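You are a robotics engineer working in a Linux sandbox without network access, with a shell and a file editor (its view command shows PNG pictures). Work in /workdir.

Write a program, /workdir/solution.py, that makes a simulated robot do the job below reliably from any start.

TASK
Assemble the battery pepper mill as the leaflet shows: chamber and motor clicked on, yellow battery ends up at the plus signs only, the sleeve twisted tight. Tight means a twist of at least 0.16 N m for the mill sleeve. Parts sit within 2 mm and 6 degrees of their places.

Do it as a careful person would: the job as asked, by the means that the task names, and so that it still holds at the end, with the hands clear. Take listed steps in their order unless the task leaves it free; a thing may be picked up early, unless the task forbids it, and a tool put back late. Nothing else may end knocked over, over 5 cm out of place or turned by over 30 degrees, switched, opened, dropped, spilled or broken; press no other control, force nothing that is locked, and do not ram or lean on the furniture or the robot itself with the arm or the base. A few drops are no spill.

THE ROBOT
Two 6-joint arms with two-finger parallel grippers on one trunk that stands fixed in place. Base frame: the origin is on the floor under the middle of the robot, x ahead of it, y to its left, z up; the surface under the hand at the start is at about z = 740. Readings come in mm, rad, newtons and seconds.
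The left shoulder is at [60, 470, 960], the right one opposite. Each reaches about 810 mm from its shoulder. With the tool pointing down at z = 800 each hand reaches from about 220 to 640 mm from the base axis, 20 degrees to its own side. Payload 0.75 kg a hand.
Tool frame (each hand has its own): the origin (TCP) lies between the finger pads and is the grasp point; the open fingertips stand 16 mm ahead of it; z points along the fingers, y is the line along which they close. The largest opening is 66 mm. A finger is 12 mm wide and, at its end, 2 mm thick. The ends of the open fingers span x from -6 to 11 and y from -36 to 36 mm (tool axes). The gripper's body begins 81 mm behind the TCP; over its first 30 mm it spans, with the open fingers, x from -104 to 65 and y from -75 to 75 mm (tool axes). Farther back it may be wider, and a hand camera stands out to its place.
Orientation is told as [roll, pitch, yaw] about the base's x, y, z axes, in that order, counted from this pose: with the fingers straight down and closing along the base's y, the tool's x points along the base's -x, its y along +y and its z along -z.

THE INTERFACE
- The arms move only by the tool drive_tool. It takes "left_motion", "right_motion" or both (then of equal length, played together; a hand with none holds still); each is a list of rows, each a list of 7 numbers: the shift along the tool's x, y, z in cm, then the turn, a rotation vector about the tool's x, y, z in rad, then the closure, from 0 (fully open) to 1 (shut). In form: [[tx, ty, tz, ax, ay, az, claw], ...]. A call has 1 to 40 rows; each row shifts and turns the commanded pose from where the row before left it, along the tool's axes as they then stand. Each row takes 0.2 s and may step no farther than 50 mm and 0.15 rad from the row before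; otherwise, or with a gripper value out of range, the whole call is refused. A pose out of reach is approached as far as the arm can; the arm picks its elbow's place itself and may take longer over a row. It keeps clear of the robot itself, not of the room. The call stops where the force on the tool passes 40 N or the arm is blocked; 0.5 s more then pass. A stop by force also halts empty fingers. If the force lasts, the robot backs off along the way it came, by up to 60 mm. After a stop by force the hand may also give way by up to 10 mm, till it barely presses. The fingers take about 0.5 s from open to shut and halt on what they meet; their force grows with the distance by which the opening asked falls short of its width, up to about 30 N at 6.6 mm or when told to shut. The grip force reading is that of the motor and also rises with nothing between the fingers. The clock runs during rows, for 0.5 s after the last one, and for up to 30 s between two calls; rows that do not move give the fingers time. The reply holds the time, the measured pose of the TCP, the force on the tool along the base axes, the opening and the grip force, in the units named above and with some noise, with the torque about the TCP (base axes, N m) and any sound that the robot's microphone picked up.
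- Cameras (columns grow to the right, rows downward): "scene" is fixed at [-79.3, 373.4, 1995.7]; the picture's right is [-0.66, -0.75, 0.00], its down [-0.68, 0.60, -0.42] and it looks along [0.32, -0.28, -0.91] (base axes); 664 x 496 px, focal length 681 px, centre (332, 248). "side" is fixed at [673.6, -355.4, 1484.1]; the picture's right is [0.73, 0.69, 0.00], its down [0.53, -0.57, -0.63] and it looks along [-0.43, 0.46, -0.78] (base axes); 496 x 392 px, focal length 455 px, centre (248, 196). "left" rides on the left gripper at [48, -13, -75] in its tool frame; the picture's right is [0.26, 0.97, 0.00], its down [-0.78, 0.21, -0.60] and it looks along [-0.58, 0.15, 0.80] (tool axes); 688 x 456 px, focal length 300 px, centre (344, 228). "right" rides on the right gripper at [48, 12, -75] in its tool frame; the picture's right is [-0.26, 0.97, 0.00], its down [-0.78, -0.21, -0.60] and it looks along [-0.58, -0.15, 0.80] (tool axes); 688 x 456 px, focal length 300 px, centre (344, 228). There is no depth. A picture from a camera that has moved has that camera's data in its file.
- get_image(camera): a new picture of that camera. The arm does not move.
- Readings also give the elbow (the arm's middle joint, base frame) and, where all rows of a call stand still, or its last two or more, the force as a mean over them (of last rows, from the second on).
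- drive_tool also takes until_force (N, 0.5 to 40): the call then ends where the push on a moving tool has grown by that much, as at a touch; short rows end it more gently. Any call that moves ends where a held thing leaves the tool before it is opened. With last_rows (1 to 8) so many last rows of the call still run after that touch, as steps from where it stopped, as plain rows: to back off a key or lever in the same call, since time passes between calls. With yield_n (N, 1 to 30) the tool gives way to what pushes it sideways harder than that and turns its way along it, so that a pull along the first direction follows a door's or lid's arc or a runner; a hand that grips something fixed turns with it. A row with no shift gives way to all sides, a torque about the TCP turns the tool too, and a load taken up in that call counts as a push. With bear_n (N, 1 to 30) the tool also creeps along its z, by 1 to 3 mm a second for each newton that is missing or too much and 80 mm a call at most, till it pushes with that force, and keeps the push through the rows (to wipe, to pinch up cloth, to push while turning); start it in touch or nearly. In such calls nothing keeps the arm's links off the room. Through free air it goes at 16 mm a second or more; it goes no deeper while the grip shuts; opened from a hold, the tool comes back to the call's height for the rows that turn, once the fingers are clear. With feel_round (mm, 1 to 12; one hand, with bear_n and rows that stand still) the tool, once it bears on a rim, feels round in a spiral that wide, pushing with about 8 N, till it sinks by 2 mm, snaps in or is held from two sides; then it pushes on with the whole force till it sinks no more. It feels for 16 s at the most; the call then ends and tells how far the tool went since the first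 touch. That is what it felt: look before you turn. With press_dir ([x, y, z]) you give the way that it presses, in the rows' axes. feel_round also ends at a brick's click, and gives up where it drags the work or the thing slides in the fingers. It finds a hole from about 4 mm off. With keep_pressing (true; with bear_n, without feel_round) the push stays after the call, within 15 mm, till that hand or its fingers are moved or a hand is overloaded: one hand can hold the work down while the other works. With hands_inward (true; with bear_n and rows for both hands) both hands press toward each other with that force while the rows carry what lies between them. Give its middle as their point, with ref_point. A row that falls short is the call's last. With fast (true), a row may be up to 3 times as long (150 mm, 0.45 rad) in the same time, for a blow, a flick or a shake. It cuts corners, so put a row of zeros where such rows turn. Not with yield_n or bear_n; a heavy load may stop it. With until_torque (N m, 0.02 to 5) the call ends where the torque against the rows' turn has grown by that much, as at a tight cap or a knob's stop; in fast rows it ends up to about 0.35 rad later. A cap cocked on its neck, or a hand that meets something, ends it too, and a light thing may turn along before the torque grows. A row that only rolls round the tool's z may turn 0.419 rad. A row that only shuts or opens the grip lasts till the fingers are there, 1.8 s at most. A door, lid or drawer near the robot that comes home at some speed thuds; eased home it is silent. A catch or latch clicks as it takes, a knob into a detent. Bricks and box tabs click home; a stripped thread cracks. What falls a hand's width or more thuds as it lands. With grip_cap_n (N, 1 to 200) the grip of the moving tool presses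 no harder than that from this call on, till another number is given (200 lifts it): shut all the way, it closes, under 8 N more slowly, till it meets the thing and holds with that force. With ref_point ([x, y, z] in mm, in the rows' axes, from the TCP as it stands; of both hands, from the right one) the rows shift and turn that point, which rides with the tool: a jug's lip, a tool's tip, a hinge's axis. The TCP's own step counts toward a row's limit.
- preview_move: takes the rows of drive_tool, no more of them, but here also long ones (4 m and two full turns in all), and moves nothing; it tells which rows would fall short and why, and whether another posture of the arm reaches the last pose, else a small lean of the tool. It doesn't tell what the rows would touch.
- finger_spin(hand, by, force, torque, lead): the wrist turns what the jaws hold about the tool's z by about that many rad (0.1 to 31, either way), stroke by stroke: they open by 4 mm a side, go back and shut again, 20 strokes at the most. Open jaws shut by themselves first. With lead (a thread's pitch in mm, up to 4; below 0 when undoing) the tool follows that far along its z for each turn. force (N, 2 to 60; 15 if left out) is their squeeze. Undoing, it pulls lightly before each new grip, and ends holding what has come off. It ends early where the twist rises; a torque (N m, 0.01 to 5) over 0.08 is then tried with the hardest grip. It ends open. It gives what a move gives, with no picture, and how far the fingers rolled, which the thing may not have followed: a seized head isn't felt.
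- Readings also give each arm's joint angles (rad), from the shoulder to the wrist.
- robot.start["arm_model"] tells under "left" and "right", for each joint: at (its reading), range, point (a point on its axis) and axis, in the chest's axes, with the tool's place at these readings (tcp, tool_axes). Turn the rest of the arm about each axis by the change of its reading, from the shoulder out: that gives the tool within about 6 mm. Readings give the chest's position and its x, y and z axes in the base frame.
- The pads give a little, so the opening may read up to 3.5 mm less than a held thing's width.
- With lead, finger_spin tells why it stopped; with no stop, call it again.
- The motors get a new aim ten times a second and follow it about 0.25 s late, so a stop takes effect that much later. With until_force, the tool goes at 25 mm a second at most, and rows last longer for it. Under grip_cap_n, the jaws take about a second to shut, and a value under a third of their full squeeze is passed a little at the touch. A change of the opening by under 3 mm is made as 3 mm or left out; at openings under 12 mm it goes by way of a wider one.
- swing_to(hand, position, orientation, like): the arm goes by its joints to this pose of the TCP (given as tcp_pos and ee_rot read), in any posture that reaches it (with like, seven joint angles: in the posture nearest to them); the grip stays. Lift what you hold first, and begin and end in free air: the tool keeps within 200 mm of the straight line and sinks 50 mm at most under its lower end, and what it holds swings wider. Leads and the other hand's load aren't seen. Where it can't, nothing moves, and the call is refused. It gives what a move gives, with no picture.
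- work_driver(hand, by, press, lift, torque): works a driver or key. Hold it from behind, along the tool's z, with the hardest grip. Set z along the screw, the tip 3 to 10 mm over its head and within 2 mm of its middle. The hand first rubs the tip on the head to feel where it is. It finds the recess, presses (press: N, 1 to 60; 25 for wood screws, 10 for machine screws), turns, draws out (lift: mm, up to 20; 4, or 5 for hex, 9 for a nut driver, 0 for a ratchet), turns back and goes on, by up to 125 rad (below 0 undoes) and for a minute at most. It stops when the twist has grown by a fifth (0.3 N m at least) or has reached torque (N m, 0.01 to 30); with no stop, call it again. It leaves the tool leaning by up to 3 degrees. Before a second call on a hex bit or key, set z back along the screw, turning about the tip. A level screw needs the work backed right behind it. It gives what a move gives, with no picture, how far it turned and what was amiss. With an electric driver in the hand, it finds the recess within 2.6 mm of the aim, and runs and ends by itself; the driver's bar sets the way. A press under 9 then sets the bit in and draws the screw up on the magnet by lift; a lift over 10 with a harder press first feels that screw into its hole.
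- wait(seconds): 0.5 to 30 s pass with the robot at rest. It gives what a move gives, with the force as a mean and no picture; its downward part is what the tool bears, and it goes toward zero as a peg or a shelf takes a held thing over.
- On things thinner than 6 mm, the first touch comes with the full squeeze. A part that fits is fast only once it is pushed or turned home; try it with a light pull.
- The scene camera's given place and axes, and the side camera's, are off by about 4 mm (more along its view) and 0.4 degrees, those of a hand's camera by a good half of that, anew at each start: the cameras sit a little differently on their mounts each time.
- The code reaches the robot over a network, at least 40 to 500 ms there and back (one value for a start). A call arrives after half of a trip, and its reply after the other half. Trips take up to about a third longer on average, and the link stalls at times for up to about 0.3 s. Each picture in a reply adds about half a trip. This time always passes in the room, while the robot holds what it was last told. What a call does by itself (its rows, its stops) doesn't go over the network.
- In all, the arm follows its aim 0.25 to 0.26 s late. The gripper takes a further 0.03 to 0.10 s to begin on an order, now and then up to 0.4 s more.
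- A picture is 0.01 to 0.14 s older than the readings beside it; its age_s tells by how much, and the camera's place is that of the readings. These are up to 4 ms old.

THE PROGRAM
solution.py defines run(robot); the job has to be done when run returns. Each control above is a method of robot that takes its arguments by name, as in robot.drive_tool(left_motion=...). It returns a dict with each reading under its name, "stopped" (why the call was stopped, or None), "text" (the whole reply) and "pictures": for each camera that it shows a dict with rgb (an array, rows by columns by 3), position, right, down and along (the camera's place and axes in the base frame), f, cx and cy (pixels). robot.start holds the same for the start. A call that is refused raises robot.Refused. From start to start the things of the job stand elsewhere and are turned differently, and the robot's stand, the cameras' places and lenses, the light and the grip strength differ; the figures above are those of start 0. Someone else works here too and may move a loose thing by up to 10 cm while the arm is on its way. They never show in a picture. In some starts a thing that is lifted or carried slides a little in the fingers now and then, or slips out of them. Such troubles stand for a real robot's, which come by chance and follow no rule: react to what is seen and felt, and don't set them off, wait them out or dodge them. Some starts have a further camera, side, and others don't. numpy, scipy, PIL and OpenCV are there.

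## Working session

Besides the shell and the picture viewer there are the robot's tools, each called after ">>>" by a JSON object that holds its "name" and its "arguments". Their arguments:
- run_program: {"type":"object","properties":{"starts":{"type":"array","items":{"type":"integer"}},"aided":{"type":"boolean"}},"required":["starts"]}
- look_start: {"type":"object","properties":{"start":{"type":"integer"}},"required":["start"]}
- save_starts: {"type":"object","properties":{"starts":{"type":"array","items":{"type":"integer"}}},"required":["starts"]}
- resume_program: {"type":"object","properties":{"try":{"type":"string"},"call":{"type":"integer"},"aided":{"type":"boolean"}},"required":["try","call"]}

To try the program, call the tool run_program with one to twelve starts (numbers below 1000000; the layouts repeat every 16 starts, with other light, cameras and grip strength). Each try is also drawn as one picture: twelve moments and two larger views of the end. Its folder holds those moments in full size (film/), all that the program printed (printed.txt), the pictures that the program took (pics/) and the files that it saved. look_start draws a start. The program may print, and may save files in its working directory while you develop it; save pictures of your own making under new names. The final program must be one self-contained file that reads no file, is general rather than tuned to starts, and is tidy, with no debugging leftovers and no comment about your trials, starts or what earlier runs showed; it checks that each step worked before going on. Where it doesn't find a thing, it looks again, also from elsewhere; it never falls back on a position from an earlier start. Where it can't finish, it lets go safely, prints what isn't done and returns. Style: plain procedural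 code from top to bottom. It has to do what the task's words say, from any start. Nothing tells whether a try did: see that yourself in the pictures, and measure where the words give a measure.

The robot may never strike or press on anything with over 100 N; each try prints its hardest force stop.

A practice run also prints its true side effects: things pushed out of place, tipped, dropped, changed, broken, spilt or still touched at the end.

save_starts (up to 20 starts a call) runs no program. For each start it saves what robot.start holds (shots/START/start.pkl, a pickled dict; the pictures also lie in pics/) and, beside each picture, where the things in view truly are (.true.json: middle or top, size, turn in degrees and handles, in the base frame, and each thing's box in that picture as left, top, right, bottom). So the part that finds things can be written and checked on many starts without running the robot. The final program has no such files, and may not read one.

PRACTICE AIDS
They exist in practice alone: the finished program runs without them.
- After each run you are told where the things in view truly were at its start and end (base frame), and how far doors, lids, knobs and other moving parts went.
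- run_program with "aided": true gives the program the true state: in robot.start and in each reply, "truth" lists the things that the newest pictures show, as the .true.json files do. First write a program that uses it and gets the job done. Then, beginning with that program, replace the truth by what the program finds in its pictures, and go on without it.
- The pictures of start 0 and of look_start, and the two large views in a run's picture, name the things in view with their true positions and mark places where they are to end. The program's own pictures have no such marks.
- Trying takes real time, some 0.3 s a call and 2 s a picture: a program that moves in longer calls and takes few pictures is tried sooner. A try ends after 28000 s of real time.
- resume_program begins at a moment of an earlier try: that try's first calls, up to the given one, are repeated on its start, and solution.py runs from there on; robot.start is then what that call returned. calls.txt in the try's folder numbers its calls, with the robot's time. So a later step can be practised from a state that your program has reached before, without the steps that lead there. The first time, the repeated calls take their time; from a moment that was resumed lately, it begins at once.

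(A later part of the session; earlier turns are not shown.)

>>> {"name": "run_program", "arguments": {"starts": [261,262,263,264,265,266,267,268,269,270], "aided": false}}

```text
start 261: the program ran to its end; ended at 2372 s after 1499 calls; force stops 0; side effects: none; picture: runs/047_start261/film.png
truly, at the start (base frame, mm): mill foot middle [497.0, 47.0, 760.0], turned -96.0 degrees; burr ring middle [499.0, 119.0, 748.0], turned 58.0 degrees; burr shaft middle [543.0, 137.0, 769.0], turned -171.0 degrees; battery middle [405.0, -83.0, 757.0], turned -97.0 degrees; battery middle [399.0, -129.0, 757.0], turned -97.0 degrees; battery middle [394.0, -175.0, 757.0], turned -97.0 degrees; battery middle [388.0, -220.0, 757.0], turned -97.0 degrees; pepper chamber middle [562.0, 257.0, 769.0], turned -143.0 degrees; motor unit middle [367.0, 405.0, 764.0], turned 105.0 degrees; mill sleeve middle [528.0, -158.0, 776.0], turned -141.0 degrees; grinder parts board middle [450.0, 266.0, 745.0], turned -92.0 degrees; battery parts board middle [446.0, -157.0, 749.0], turned -97.0 degrees; mint chocolate middle [320.0, -405.0, 748.0], turned -93.0 degrees
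truly, at the end (base frame, mm): mill foot middle [316.0, 52.0, 760.0], turned 103.0 degrees; burr ring middle [317.0, 52.0, 773.0], turned 72.0 degrees; burr shaft middle [317.0, 52.0, 794.0], turned 72.0 degrees; battery middle [306.0, 57.0, 906.0], turned 120.0 degrees; battery middle [327.0, 45.0, 906.0], turned 146.0 degrees; battery middle [310.0, 41.0, 906.0], turned -20.0 degrees; battery middle [323.0, 62.0, 906.0], turned -8.0 degrees; pepper chamber middle [316.0, 52.0, 797.0], turned 34.0 degrees; motor unit middle [316.0, 52.0, 865.0], turned -165.0 degrees; mill sleeve middle [316.0, 52.0, 896.0], turned 149.0 degrees; mint chocolate middle [320.0, -405.0, 748.0], turned -93.0 degrees; milk chocolate middle [395.0, -405.0, 748.0], turned -87.0 degrees; grinder parts board middle [450.0, 266.0, 745.0], turned -92.0 degrees; brown pizza box left front ear middle [359.0, -502.0, 741.0], turned to -0.0 degrees (shut 90.0, open 0.0); marshmallow pack middle [480.0, -402.0, 752.0], turned -94.0 degrees; battery parts board middle [445.0, -162.0, 749.0], turned -96.0 degrees
truly, parts that move: brown pizza box left front ear turns from 90 (shut) to 0 (open) degrees: -0 at the start, -0 to -0 on the way, -0 at the end; brown pizza box left side turns from 90 (shut) to 0 (open) degrees: 0 at the start, 0 to 0 on the way, 0 at the end; brown pizza box inner wall turns from 90 (shut) to 0 (open) degrees: 0 at the start, 0 to 0 on the way, 0 at the end; brown pizza box wall top turns from 90 (shut) to 0 (open) degrees: -0 at the start, -0 to -0 on the way, -0 at the end; brown pizza box left back ear turns from 90 (shut) to 0 (open) degrees: 0 at the start, 0 to 0 on the way, 0 at the end; brown pizza box left lid wing turns from 90 (shut) to 0 (open) degrees: 0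 at the start, 0 to 0 on the way, 0 at the end
645 s: the motor has slid in the fingers
655 s: the motor has to be taken anew
670 s: the motor is not where it was taken to be
877 s: the motor has slid in the fingers
1624 s: the sleeve is not where it was taken to be
1908 s: the sleeve stops 6 mm over its place
1927 s: the sleeve has slid in the fingers
The mill is assembled and twisted tight.

start 262: the program ran to its end; ended at 1692 s after 1004 calls; force stops 0; side effects: none; picture: runs/047_start262/film.png
truly, at the start (base frame, mm): mill foot middle [370.0, 79.0, 760.0], turned -76.0 degrees; burr ring middle [453.0, 443.0, 753.0], turned -145.0 degrees; burr shaft middle [495.0, 181.0, 769.0], turned 114.0 degrees; battery middle [305.0, -37.0, 757.0], turned -90.0 degrees; battery middle [305.0, -83.0, 757.0], turned -90.0 degrees; battery middle [305.0, -129.0, 757.0], turned -90.0 degrees; battery middle [305.0, -175.0, 757.0], turned -90.0 degrees; pepper chamber middle [421.0, 324.0, 772.0], turned -120.0 degrees; motor unit middle [371.0, 208.0, 770.0], turned -100.0 degrees; mill sleeve middle [453.0, -123.0, 776.0], turned 177.0 degrees; battery parts board middle [355.0, -105.0, 749.0], turned -90.0 degrees; grinder parts board middle [379.0, 342.0, 745.0], turned -94.0 degrees; leaflet middle [643.0, 116.0, 873.0], turned -96.0 degrees; milk chocolate middle [295.0, -355.0, 748.0], turned -87.0 degrees; mint chocolate middle [220.0, -355.0, 748.0], turned -93.0 degrees; marshmallow pack middle [380.0, -352.0, 752.0], turned -94.0 degrees
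truly, at the end (base frame, mm): mill foot middle [366.0, 83.0, 760.0], turned -95.0 degrees; burr ring middle [366.0, 84.0, 773.0], turned 109.0 degrees; battery middle [374.0, 72.0, 906.0], turned 149.0 degrees; battery middle [377.0, 91.0, 906.0], turned -11.0 degrees; battery middle [359.0, 93.0, 906.0], turned 154.0 degrees; battery middle [356.0, 76.0, 906.0], turned -9.0 degrees; pepper chamber middle [366.0, 83.0, 797.0], turned -139.0 degrees; motor unit middle [366.0, 83.0, 865.0], turned -9.0 degrees; mill sleeve middle [366.0, 83.0, 896.0], turned 21.0 degrees; milk chocolate middle [295.0, -355.0, 748.0], turned -87.0 degrees; mint chocolate middle [220.0, -355.0, 748.0], turned -93.0 degrees; marshmallow pack middle [380.0, -352.0, 752.0], turned -94.0 degrees; grinder parts board middle [379.0, 342.0, 745.0], turned -94.0 degrees; brown pizza box left front ear middle [259.0, -452.0, 741.0], turned to -0.0 degrees (shut 90.0, open 0.0); brown pizza box left side middle [368.0, -452.0, 741.0], turned to 0.0 degrees (shut 90.0, open 0.0); cracker pack middle [480.0, -337.0, 751.0], turned -88.0 degrees
truly, parts that move: brown pizza box left front ear turns from 90 (shut) to 0 (open) degrees: -0 at the start, -0 to -0 on the way, -0 at the end; brown pizza box left side turns from 90 (shut) to 0 (open) degrees: 0 at the start, 0 to 0 on the way, 0 at the end; brown pizza box left back ear turns from 90 (shut) to 0 (open) degrees: 0 at the start, 0 to 0 on the way, 0 at the end
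The mill is assembled and twisted tight.

start 263: the program ran to its end; ended at 2061 s after 1131 calls; force stops 0; side effects: none; picture: runs/047_start263/film.png
truly, at the start (base frame, mm): mill foot middle [427.0, -9.0, 760.0], turned -122.0 degrees; burr ring middle [302.0, 98.0, 753.0], turned -60.0 degrees; burr shaft middle [488.0, -36.0, 769.0], turned -67.0 degrees; battery middle [356.0, -174.0, 757.0], turned -96.0 degrees; battery middle [351.0, -219.0, 757.0], turned -96.0 degrees; battery middle [346.0, -265.0, 757.0], turned -96.0 degrees; battery middle [341.0, -311.0, 757.0], turned -96.0 degrees; pepper chamber middle [524.0, 139.0, 769.0], turned -21.0 degrees; motor unit middle [344.0, 286.0, 764.0], turned 118.0 degrees; mill sleeve middle [497.0, -252.0, 775.0], turned 149.0 degrees; grinder parts board middle [400.0, 174.0, 745.0], turned -76.0 degrees; battery parts board middle [398.0, -247.0, 749.0], turned -96.0 degrees; milk chocolate middle [345.0, -505.0, 748.0], turned -87.0 degrees; marshmallow pack middle [430.0, -502.0, 752.0], turned -94.0 degrees; leaflet middle [685.0, -67.0, 873.0], turned -90.0 degrees; mint chocolate middle [270.0, -505.0, 748.0], turned -93.0 degrees
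truly, at the end (base frame, mm): mill foot middle [295.0, 23.0, 760.0], turned -118.0 degrees; burr ring middle [296.0, 23.0, 773.0], turned -117.0 degrees; burr shaft middle [296.0, 23.0, 794.0], turned -88.0 degrees; battery middle [283.0, 19.0, 906.0], turned -64.0 degrees; battery middle [298.0, 11.0, 906.0], turned 56.0 degrees; battery middle [291.0, 35.0, 906.0], turned 64.0 degrees; battery middle [307.0, 27.0, 906.0], turned -76.0 degrees; pepper chamber middle [295.0, 23.0, 797.0], turned 76.0 degrees; motor unit middle [295.0, 23.0, 865.0], turned -28.0 degrees; mill sleeve middle [295.0, 23.0, 896.0], turned 4.0 degrees; battery parts board middle [396.0, -251.0, 749.0], turned -95.0 degrees; mint chocolate middle [270.0, -505.0, 748.0], turned -93.0 degrees; milk chocolate middle [345.0, -505.0, 748.0], turned -87.0 degrees; grinder parts board middle [400.0, 174.0, 745.0], turned -76.0 degrees; marshmallow pack middle [430.0, -502.0, 752.0], turned -94.0 degrees; brown pizza box left front ear middle [309.0, -602.0, 741.0], turned to -0.0 degrees (shut 90.0, open 0.0)
truly, parts that move: brown pizza box left front ear turns from 90 (shut) to 0 (open) degrees: -0 at the start, -0 to -0 on the way, -0 at the end; brown pizza box left side turns from 90 (shut) to 0 (open) degrees: 0 at the start, 0 to 0 on the way, 0 at the end; brown pizza box left back ear turns from 90 (shut) to 0 (open) degrees: 0 at the start, 0 to 0 on the way, 0 at the end
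1870 s: the sleeve does not feel tight yet
The mill is assembled and twisted tight.

start 264: the program ran to its end; ended at 1526 s after 1059 calls; force stops 0; side effects: none; picture: runs/047_start264/film.png
truly, at the start (base frame, mm): mill foot middle [409.0, 75.0, 760.0], turned -82.0 degrees; burr ring middle [403.0, 252.0, 758.0], turned -153.0 degrees; burr shaft middle [262.0, 200.0, 769.0], turned -120.0 degrees; battery middle [356.0, -27.0, 757.0], turned -95.0 degrees; battery middle [352.0, -73.0, 757.0], turned -95.0 degrees; battery middle [347.0, -119.0, 757.0], turned -95.0 degrees; battery middle [343.0, -165.0, 757.0], turned -95.0 degrees; pepper chamber middle [522.0, 234.0, 767.0], turned 14.0 degrees; motor unit middle [510.0, 329.0, 770.0], turned 65.0 degrees; mill sleeve middle [490.0, -125.0, 776.0], turned 140.0 degrees; grinder parts board middle [398.0, 318.0, 745.0], turned -87.0 degrees; battery parts board middle [399.0, -100.0, 749.0], turned -95.0 degrees; milk chocolate middle [345.0, -355.0, 748.0], turned -87.0 degrees; marshmallow pack middle [430.0, -352.0, 752.0], turned -94.0 degrees; mint chocolate middle [270.0, -355.0, 748.0], turned -93.0 degrees; leaflet middle [698.0, 130.0, 873.0], turned -87.0 degrees
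truly, at the end (base frame, mm): mill foot middle [317.0, 107.0, 760.0], turned -116.0 degrees; burr ring middle [317.0, 107.0, 773.0], turned 158.0 degrees; burr shaft middle [317.0, 107.0, 794.0], turned -74.0 degrees; battery middle [329.0, 104.0, 906.0], turned -2.0 degrees; battery middle [305.0, 109.0, 906.0], turned 4.0 degrees; battery middle [319.0, 119.0, 906.0], turned 172.0 degrees; battery middle [314.0, 94.0, 906.0], turned 157.0 degrees; pepper chamber middle [317.0, 107.0, 797.0], turned -131.0 degrees; motor unit middle [317.0, 107.0, 865.0], turned 126.0 degrees; mill sleeve middle [317.0, 107.0, 896.0], turned 96.0 degrees; mint chocolate middle [270.0, -355.0, 748.0], turned -93.0 degrees; milk chocolate middle [345.0, -355.0, 748.0], turned -87.0 degrees; grinder parts board middle [398.0, 318.0, 745.0], turned -87.0 degrees; marshmallow pack middle [430.0, -352.0, 752.0], turned -94.0 degrees; brown pizza box left front ear middle [309.0, -452.0, 741.0], turned to -0.0 degrees (shut 90.0, open 0.0); brown pizza box left side middle [418.0, -452.0, 741.0], turned to 0.0 degrees (shut 90.0, open 0.0)
truly, parts that move: brown pizza box left front ear turns from 90 (shut) to 0 (open) degrees: -0 at the start, -0 to -0 on the way, -0 at the end; brown pizza box left side turns from 90 (shut) to 0 (open) degrees: 0 at the start, 0 to 0 on the way, 0 at the end; brown pizza box left back ear turns from 90 (shut) to 0 (open) degrees: 0 at the start, 0 to 0 on the way, 0 at the end; brown pizza box front wall turns from 90 (shut) to 0 (open) degrees: -0 at the start, -0 to -0 on the way, -0 at the end
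The mill is assembled and twisted tight.

start 265: the program ran to its end; ended at 1958 s after 1196 calls; force stops 0; side effects: none; picture: runs/047_start265/film.png
truly, at the start (base frame, mm): mill foot middle [503.0, 20.0, 760.0], turned -128.0 degrees; burr ring middle [331.0, 75.0, 748.0], turned -90.0 degrees; burr shaft middle [400.0, -18.0, 769.0], turned -47.0 degrees; battery middle [405.0, -137.0, 757.0], turned -90.0 degrees; battery middle [405.0, -183.0, 757.0], turned -90.0 degrees; battery middle [405.0, -229.0, 757.0], turned -90.0 degrees; battery middle [405.0, -275.0, 757.0], turned -90.0 degrees; pepper chamber middle [495.0, 152.0, 772.0], turned -2.0 degrees; motor unit middle [324.0, 216.0, 770.0], turned -166.0 degrees; mill sleeve middle [583.0, -188.0, 766.0], turned -4.0 degrees; battery parts board middle [455.0, -205.0, 749.0], turned -90.0 degrees; milk chocolate middle [395.0, -455.0, 748.0], turned -87.0 degrees; mint chocolate middle [320.0, -455.0, 748.0], turned -93.0 degrees; marshmallow pack middle [480.0, -453.0, 752.0], turned -94.0 degrees; grinder parts board middle [466.0, 223.0, 745.0], turned -106.0 degrees; cracker pack middle [580.0, -437.0, 751.0], turned -88.0 degrees
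truly, at the end (base frame, mm): mill foot middle [407.0, 91.0, 760.0], turned -108.0 degrees; burr ring middle [407.0, 91.0, 773.0], turned 177.0 degrees; burr shaft middle [407.0, 90.0, 794.0], turned -31.0 degrees; battery middle [419.0, 92.0, 906.0], turned 115.0 degrees; battery middle [407.0, 78.0, 906.0], turned -21.0 degrees; battery middle [394.0, 90.0, 906.0], turned 73.0 degrees; battery middle [406.0, 104.0, 906.0], turned -20.0 degrees; pepper chamber middle [407.0, 91.0, 797.0], turned -36.0 degrees; motor unit middle [407.0, 91.0, 865.0], turned 50.0 degrees; mill sleeve middle [407.0, 91.0, 896.0], turned 78.0 degrees; mint chocolate middle [320.0, -455.0, 748.0], turned -93.0 degrees; milk chocolate middle [395.0, -455.0, 748.0], turned -87.0 degrees; grinder parts board middle [466.0, 223.0, 745.0], turned -106.0 degrees; marshmallow pack middle [480.0, -453.0, 752.0], turned -94.0 degrees; battery parts board middle [454.0, -207.0, 749.0], turned -90.0 degrees; brown pizza box left front ear middle [358.0, -552.0, 741.0], turned to -0.0 degrees (shut 90.0, open 0.0)
truly, parts that move: brown pizza box left front ear turns from 90 (shut) to 0 (open) degrees: -0 at the start, -0 to -0 on the way, -0 at the end; brown pizza box left side turns from 90 (shut) to 0 (open) degrees: 0 at the start, 0 to 0 on the way, 0 at the end; brown pizza box left back ear turns from 90 (shut) to 0 (open) degrees: 0 at the start, 0 to 0 on the way, 0 at the end
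299 s: the foot has slid in the fingers
1203 s: the right hand was stopped: stopped in row 4 (right hand): the held thing left the tool; the commanded pose is now the measured one
The mill is assembled and twisted tight.

start 266: the program ran to its end; ended at 2152 s after 1216 calls; force stops 0; side effects: none; picture: runs/047_start266/film.png
truly, at the start (base frame, mm): mill foot middle [380.0, 166.0, 760.0], turned -89.0 degrees; burr ring middle [292.0, 149.0, 748.0], turned 61.0 degrees; burr shaft middle [294.0, 228.0, 769.0], turned -64.0 degrees; battery middle [350.0, 34.0, 757.0], turned -119.0 degrees; battery middle [328.0, -6.0, 757.0], turned -119.0 degrees; battery middle [306.0, -47.0, 757.0], turned -119.0 degrees; battery middle [284.0, -87.0, 757.0], turned -119.0 degrees; pepper chamber middle [317.0, 309.0, 772.0], turned -118.0 degrees; motor unit middle [366.0, 434.0, 772.0], turned -40.0 degrees; mill sleeve middle [395.0, -54.0, 776.0], turned -165.0 degrees; battery parts board middle [361.0, -50.0, 749.0], turned -119.0 degrees; grinder parts board middle [339.0, 364.0, 745.0], turned -92.0 degrees; marshmallow pack middle [380.0, -302.0, 752.0], turned -94.0 degrees; milk chocolate middle [295.0, -305.0, 748.0], turned -87.0 degrees; leaflet middle [650.0, 195.0, 873.0], turned -81.0 degrees; cracker pack middle [480.0, -287.0, 751.0], turned -88.0 degrees
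truly, at the end (base frame, mm): mill foot middle [367.0, 150.0, 760.0], turned -110.0 degrees; burr ring middle [367.0, 149.0, 773.0], turned 34.0 degrees; burr shaft middle [367.0, 149.0, 794.0], turned -87.0 degrees; battery middle [354.0, 152.0, 906.0], turned 62.0 degrees; battery middle [379.0, 147.0, 906.0], turned -68.0 degrees; battery middle [370.0, 162.0, 906.0], turned -67.0 degrees; battery middle [364.0, 138.0, 906.0], turned -73.0 degrees; pepper chamber middle [367.0, 150.0, 797.0], turned -140.0 degrees; motor unit middle [367.0, 150.0, 865.0], turned 32.0 degrees; mill sleeve middle [367.0, 150.0, 896.0], turned 46.0 degrees; milk chocolate middle [295.0, -305.0, 748.0], turned -87.0 degrees; grinder parts board middle [339.0, 364.0, 745.0], turned -92.0 degrees; marshmallow pack middle [380.0, -302.0, 752.0], turned -94.0 degrees; mint chocolate middle [220.0, -305.0, 748.0], turned -93.0 degrees; brown pizza box left front ear middle [259.0, -402.0, 741.0], turned to -0.0 degrees (shut 90.0, open 0.0); brown pizza box left side middle [368.0, -402.0, 741.0], turned to 0.0 degrees (shut 90.0, open 0.0)
truly, parts that move: brown pizza box left front ear turns from 90 (shut) to 0 (open) degrees: -0 at the start, -0 to -0 on the way, -0 at the end; brown pizza box left side turns from 90 (shut) to 0 (open) degrees: 0 at the start, 0 to 0 on the way, 0 at the end; brown pizza box left back ear turns from 90 (shut) to 0 (open) degrees: 0 at the start, 0 to 0 on the way, 0 at the end; brown pizza box left lid wing turns from 90 (shut) to 0 (open) degrees: 0 at the start, 0 to 0 on the way, 0 at the end; brown pizza box front wall turns from 90 (shut) to 0 (open) degrees: -0 at the start, -0 to -0 on the way, -0 at the end; brown pizza box wall top turns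 from 90 (shut) to 0 (open) degrees: -0 at the start, -0 to -0 on the way, -0 at the end; brown pizza box inner wall turns from 90 (shut) to 0 (open) degrees: 0 at the start, 0 to 0 on the way, 0 at the end
1102 s: the battery is not where it was taken to be
1232 s: not to be seen: battery
1495 s: the fingers did not get hold of the battery
The mill is assembled and twisted tight.

start 267: the program ran to its end; ended at 2715 s after 1751 calls; force stops 0; side effects: none; picture: runs/047_start267/film.png
truly, at the start (base frame, mm): mill foot middle [447.0, 129.0, 760.0], turned -76.0 degrees; burr ring middle [293.0, 113.0, 748.0], turned -90.0 degrees; burr shaft middle [369.0, 182.0, 769.0], turned 65.0 degrees; battery middle [359.0, -37.0, 757.0], turned -94.0 degrees; battery middle [356.0, -83.0, 757.0], turned -94.0 degrees; battery middle [353.0, -129.0, 757.0], turned -94.0 degrees; battery middle [349.0, -175.0, 757.0], turned -94.0 degrees; pepper chamber middle [449.0, 303.0, 772.0], turned 0.0 degrees; motor unit middle [474.0, 429.0, 774.0], turned -162.0 degrees; mill sleeve middle [501.0, -153.0, 776.0], turned 159.0 degrees; battery parts board middle [404.0, -109.0, 749.0], turned -94.0 degrees; grinder parts board middle [418.0, 349.0, 745.0], turned -73.0 degrees; leaflet middle [701.0, 108.0, 873.0], turned -82.0 degrees; milk chocolate middle [345.0, -355.0, 748.0], turned -87.0 degrees; marshmallow pack middle [430.0, -353.0, 752.0], turned -94.0 degrees; mint chocolate middle [270.0, -355.0, 748.0], turned -93.0 degrees
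truly, at the end (base frame, mm): mill foot middle [374.0, 100.0, 760.0], turned -69.0 degrees; burr ring middle [373.0, 101.0, 773.0], turned 80.0 degrees; burr shaft middle [373.0, 101.0, 794.0], turned 44.0 degrees; battery middle [362.0, 95.0, 906.0], turned 113.0 degrees; battery middle [385.0, 106.0, 906.0], turned 109.0 degrees; battery middle [378.0, 89.0, 906.0], turned 21.0 degrees; battery middle [370.0, 112.0, 906.0], turned 20.0 degrees; pepper chamber middle [374.0, 100.0, 797.0], turned -20.0 degrees; motor unit middle [374.0, 100.0, 865.0], turned 65.0 degrees; mill sleeve middle [543.0, 763.0, 766.0], turned 26.0 degrees; mint chocolate middle [270.0, -355.0, 748.0], turned -93.0 degrees; milk chocolate middle [345.0, -355.0, 748.0], turned -87.0 degrees; grinder parts board middle [418.0, 348.0, 745.0], turned -73.0 degrees; marshmallow pack middle [430.0, -353.0, 752.0], turned -94.0 degrees; brown pizza box left front ear middle [308.0, -452.0, 741.0], turned to -0.0 degrees (shut 90.0, open 0.0); brown pizza box left side middle [418.0, -452.0, 741.0], turned to 0.0 degrees (shut 90.0, open 0.0)
truly, parts that move: brown pizza box left front ear turns from 90 (shut) to 0 (open) degrees: -0 at the start, -0 to -0 on the way, -0 at the end; brown pizza box left side turns from 90 (shut) to 0 (open) degrees: 0 at the start, 0 to 0 on the way, 0 at the end; brown pizza box left back ear turns from 90 (shut) to 0 (open) degrees: 0 at the start, 0 to 0 on the way, 0 at the end; brown pizza box front wall turns from 90 (shut) to 0 (open) degrees: -0 at the start, -0 to -0 on the way, -0 at the end; brown pizza box wall top turns from 90 (shut) to 0 (open) degrees: -0 at the start, -0 to -0 on the way, -0 at the end; brown pizza box inner wall turns from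 90 (shut) to 0 (open) degrees: 0 at the start, 0 to 0 on the way, 0 at the end
153 s: the foot is not seen where it lay a moment ago
170 s: the foot is not where it was taken to be
1418 s: the right hand was stopped: stopped in row 16 (right hand): the held thing left the tool; the commanded pose is now the measured one
1528 s: not to be seen: sleeve
1665 s: not to be seen: sleeve
1795 s: not to be seen: sleeve
1919 s: not to be seen: sleeve
2041 s: not to be seen: sleeve
2165 s: not to be seen: sleeve
2299 s: not to be seen: sleeve
2433 s: not to be seen: sleeve
2560 s: not to be seen: sleeve
2685 s: not to be seen: sleeve
Not done: put on the sleeve, twist the sleeve tight

start 268: the program ran to its end; ended at 2050 s after 1353 calls; force stops 0; side effects: none; picture: runs/047_start268/film.png
truly, at the start (base frame, mm): mill foot middle [407.0, 29.0, 760.0], turned -87.0 degrees; burr ring middle [383.0, 400.0, 748.0], turned -139.0 degrees; burr shaft middle [271.0, 333.0, 747.0], turned 76.0 degrees; battery middle [355.0, -87.0, 757.0], turned -90.0 degrees; battery middle [355.0, -133.0, 757.0], turned -90.0 degrees; battery middle [355.0, -179.0, 757.0], turned -90.0 degrees; battery middle [355.0, -225.0, 757.0], turned -90.0 degrees; pepper chamber middle [406.0, 185.0, 772.0], turned 92.0 degrees; motor unit middle [481.0, 8.0, 764.0], turned 151.0 degrees; mill sleeve middle [513.0, -112.0, 776.0], turned 142.0 degrees; battery parts board middle [405.0, -155.0, 749.0], turned -90.0 degrees; grinder parts board middle [405.0, 239.0, 745.0], turned -93.0 degrees; milk chocolate middle [345.0, -405.0, 748.0], turned -87.0 degrees; mint chocolate middle [270.0, -405.0, 748.0], turned -93.0 degrees; marshmallow pack middle [430.0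, -403.0, 752.0], turned -94.0 degrees; cracker pack middle [530.0, -387.0, 751.0], turned -88.0 degrees
truly, at the end (base frame, mm): mill foot middle [303.0, 66.0, 760.0], turned 172.0 degrees; burr ring middle [304.0, 66.0, 773.0], turned 154.0 degrees; burr shaft middle [303.0, 66.0, 794.0], turned -132.0 degrees; battery middle [292.0, 71.0, 906.0], turned -49.0 degrees; battery middle [309.0, 76.0, 906.0], turned 98.0 degrees; battery middle [297.0, 55.0, 906.0], turned 104.0 degrees; battery middle [314.0, 60.0, 906.0], turned -75.0 degrees; pepper chamber middle [303.0, 66.0, 797.0], turned 52.0 degrees; motor unit middle [303.0, 66.0, 865.0], turned -73.0 degrees; mill sleeve middle [303.0, 66.0, 896.0], turned 43.0 degrees; mint chocolate middle [270.0, -405.0, 748.0], turned -93.0 degrees; milk chocolate middle [345.0, -405.0, 748.0], turned -87.0 degrees; marshmallow pack middle [430.0, -403.0, 752.0], turned -94.0 degrees; grinder parts board middle [405.0, 239.0, 745.0], turned -93.0 degrees; brown pizza box left front ear middle [308.0, -502.0, 741.0], turned to -0.0 degrees (shut 90.0, open 0.0); battery parts board middle [404.0, -161.0, 749.0], turned -89.0 degrees
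truly, parts that move: brown pizza box left front ear turns from 90 (shut) to 0 (open) degrees: -0 at the start, -0 to -0 on the way, -0 at the end; brown pizza box left side turns from 90 (shut) to 0 (open) degrees: 0 at the start, 0 to 0 on the way, 0 at the end; brown pizza box left back ear turns from 90 (shut) to 0 (open) degrees: 0 at the start, 0 to 0 on the way, 0 at the end
404 s: the burr shaft has slid in the fingers
411 s: the left hand was stopped: stopped in row 1 (left hand): the held thing left the tool; the commanded pose is now the measured one
1898 s: the sleeve does not feel tight yet
The mill is assembled and twisted tight.

start 269: the program ran to its end; ended at 1579 s after 998 calls; force stops 0; side effects: none; picture: runs/047_start269/film.png
truly, at the start (base frame, mm): mill foot middle [482.0, 79.0, 760.0], turned -112.0 degrees; burr ring middle [418.0, 371.0, 753.0], turned -87.0 degrees; burr shaft middle [330.0, 218.0, 769.0], turned 104.0 degrees; battery middle [424.0, -78.0, 757.0], turned -100.0 degrees; battery middle [415.0, -123.0, 757.0], turned -100.0 degrees; battery middle [407.0, -168.0, 757.0], turned -100.0 degrees; battery middle [399.0, -214.0, 757.0], turned -100.0 degrees; pepper chamber middle [524.0, 208.0, 772.0], turned 100.0 degrees; motor unit middle [319.0, 127.0, 764.0], turned 138.0 degrees; mill sleeve middle [528.0, -138.0, 776.0], turned 120.0 degrees; grinder parts board middle [443.0, 265.0, 745.0], turned -93.0 degrees; battery parts board middle [460.0, -154.0, 749.0], turned -100.0 degrees; leaflet middle [706.0, 62.0, 873.0], turned -91.0 degrees; mint chocolate middle [320.0, -405.0, 748.0], turned -93.0 degrees; milk chocolate middle [395.0, -405.0, 748.0], turned -87.0 degrees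; marshmallow pack middle [480.0, -402.0, 752.0], turned -94.0 degrees
truly, at the end (base frame, mm): mill foot middle [407.0, 90.0, 760.0], turned 167.0 degrees; burr ring middle [407.0, 90.0, 773.0], turned -161.0 degrees; burr shaft middle [407.0, 90.0, 794.0], turned 88.0 degrees; battery middle [397.0, 84.0, 906.0], turned 130.0 degrees; battery middle [417.0, 97.0, 906.0], turned 75.0 degrees; battery middle [414.0, 81.0, 906.0], turned -111.0 degrees; battery middle [401.0, 101.0, 906.0], turned -86.0 degrees; pepper chamber middle [407.0, 90.0, 797.0], turned 58.0 degrees; motor unit middle [407.0, 90.0, 865.0], turned 79.0 degrees; mill sleeve middle [407.0, 90.0, 896.0], turned 68.0 degrees; mint chocolate middle [320.0, -405.0, 748.0], turned -93.0 degrees; milk chocolate middle [395.0, -405.0, 748.0], turned -87.0 degrees; grinder parts board middle [443.0, 265.0, 745.0], turned -94.0 degrees; marshmallow pack middle [480.0, -402.0, 752.0], turned -94.0 degrees; brown pizza box left front ear middle [359.0, -502.0, 741.0], turned to -0.0 degrees (shut 90.0, open 0.0); brown pizza box left side middle [468.0, -502.0, 741.0], turned to 0.0 degrees (shut 90.0, open 0.0)
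truly, parts that move: brown pizza box left front ear turns from 90 (shut) to 0 (open) degrees: -0 at the start, -0 to -0 on the way, -0 at the end; brown pizza box left side turns from 90 (shut) to 0 (open) degrees: 0 at the start, 0 to 0 on the way, 0 at the end; brown pizza box inner wall turns from 90 (shut) to 0 (open) degrees: 0 at the start, 0 to 0 on the way, 0 at the end
The mill is assembled and twisted tight.

start 270: the program ran to its end; ended at 1758 s after 1195 calls; force stops 0; side effects: none; picture: runs/047_start270/film.png
truly, at the start (base frame, mm): mill foot middle [408.0, 88.0, 760.0], turned -70.0 degrees; burr ring middle [535.0, 301.0, 748.0], turned 40.0 degrees; burr shaft middle [498.0, 71.0, 769.0], turned -93.0 degrees; battery middle [374.0, -75.0, 757.0], turned -99.0 degrees; battery middle [366.0, -120.0, 757.0], turned -99.0 degrees; battery middle [359.0, -166.0, 757.0], turned -99.0 degrees; battery middle [351.0, -211.0, 757.0], turned -99.0 degrees; pepper chamber middle [463.0, 306.0, 772.0], turned 47.0 degrees; motor unit middle [329.0, 90.0, 764.0], turned 29.0 degrees; mill sleeve middle [441.0, -208.0, 776.0], turned -130.0 degrees; battery parts board middle [412.0, -150.0, 749.0], turned -99.0 degrees; grinder parts board middle [419.0, 295.0, 745.0], turned -83.0 degrees; milk chocolate middle [345.0, -405.0, 748.0], turned -87.0 degrees; marshmallow pack middle [430.0, -402.0, 752.0], turned -94.0 degrees; mint chocolate middle [270.0, -405.0, 748.0], turned -93.0 degrees; cracker pack middle [530.0, -387.0, 751.0], turned -88.0 degrees
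truly, at the end (base frame, mm): mill foot middle [422.0, 113.0, 760.0], turned 136.0 degrees; burr ring middle [421.0, 113.0, 773.0], turned -133.0 degrees; burr shaft middle [422.0, 113.0, 794.0], turned 81.0 degrees; battery middle [434.0, 115.0, 906.0], turned -53.0 degrees; battery middle [409.0, 113.0, 906.0], turned -45.0 degrees; battery middle [421.0, 126.0, 906.0], turned 142.0 degrees; battery middle [424.0, 101.0, 906.0], turned 156.0 degrees; pepper chamber middle [422.0, 113.0, 797.0], turned -107.0 degrees; motor unit middle [422.0, 113.0, 865.0], turned -129.0 degrees; mill sleeve middle [422.0, 113.0, 896.0], turned -73.0 degrees; mint chocolate middle [270.0, -405.0, 748.0], turned -93.0 degrees; milk chocolate middle [345.0, -405.0, 748.0], turned -87.0 degrees; marshmallow pack middle [430.0, -402.0, 752.0], turned -94.0 degrees; grinder parts board middle [419.0, 295.0, 745.0], turned -83.0 degrees; brown pizza box left front ear middle [309.0, -502.0, 741.0], turned to -0.0 degrees (shut 90.0, open 0.0); brown pizza box left side middle [418.0, -502.0, 741.0], turned to 0.0 degrees (shut 90.0, open 0.0)
truly, parts that move: brown pizza box left front ear turns from 90 (shut) to 0 (open) degrees: -0 at the start, -0 to -0 on the way, -0 at the end; brown pizza box left side turns from 90 (shut) to 0 (open) degrees: 0 at the start, 0 to 0 on the way, 0 at the end; brown pizza box left back ear turns from 90 (shut) to 0 (open) degrees: 0 at the start, 0 to 0 on the way, 0 at the end
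1550 s: the sleeve does not feel tight yet
The mill is assembled and twisted tight.
```

View /workdir/runs/047_start267/film.png

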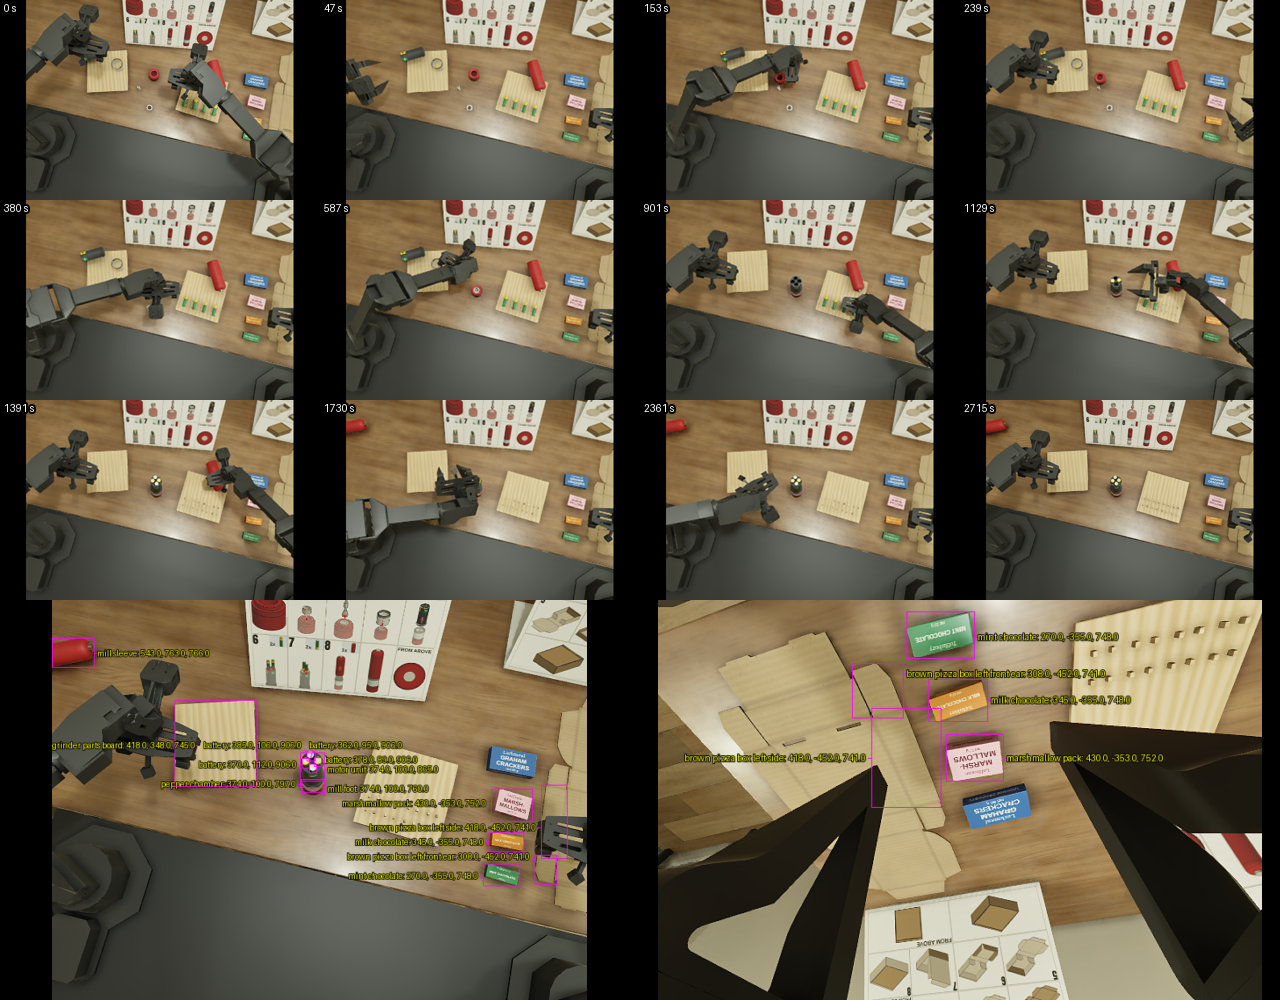

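```bash
cd /workdir; grep -n -E ' 1(3[89]|4[0-3])[0-9]\.[0-9]' runs/047_start267/calls.txt | cut -c1-220 | head -60
```

```text
879:879 1380.2 s drive_tool
880:880 1382.9 s drive_tool
881:881 1384.0 s wait
882:882 1384.2 s get_image
883:883 1385.5 s drive_tool
884:884 1386.3 s drive_tool
885:885 1387.2 s drive_tool
886:886 1388.1 s drive_tool
887:887 1389.0 s drive_tool
888:888 1389.8 s drive_tool
889:889 1390.7 s drive_tool
890:890 1391.5 s drive_tool
891:891 1392.3 s drive_tool
892:892 1393.2 s drive_tool
893:893 1394.0 s drive_tool
894:894 1394.9 s drive_tool
895:895 1395.7 s drive_tool
896:896 1396.7 s drive_tool
897:897 1397.5 s drive_tool
898:898 1398.4 s drive_tool
899:899 1399.2 s drive_tool
900:900 1400.1 s drive_tool
901:901 1400.9 s drive_tool
902:902 1401.8 s drive_tool
903:903 1403.8 s drive_tool
904:904 1404.7 s drive_tool
905:905 1405.8 s wait
906:906 1407.3 s drive_tool
907:907 1408.4 s wait
908:908 1408.5 s get_image
909:909 1413.9 s drive_tool
910:910 1418.0 s drive_tool
911:911 1419.2 s wait
912:912 1420.0 s drive_tool
913:913 1421.1 s drive_tool
914:914 1422.2 s wait
915:915 1425.5 s drive_tool
916:916 1426.3 s drive_tool
917:917 1428.6 s drive_tool
918:918 1429.7 s wait
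919:919 1429.9 s get_image
920:920 1431.2 s drive_tool
921:921 1432.3 s wait
922:922 1432.5 s get_image
923:923 1434.3 s drive_tool
924:924 1435.4 s wait
925:925 1435.6 s get_image
926:926 1437.5 s drive_tool
927:927 1438.7 s wait
928:928 1438.8 s get_image
```

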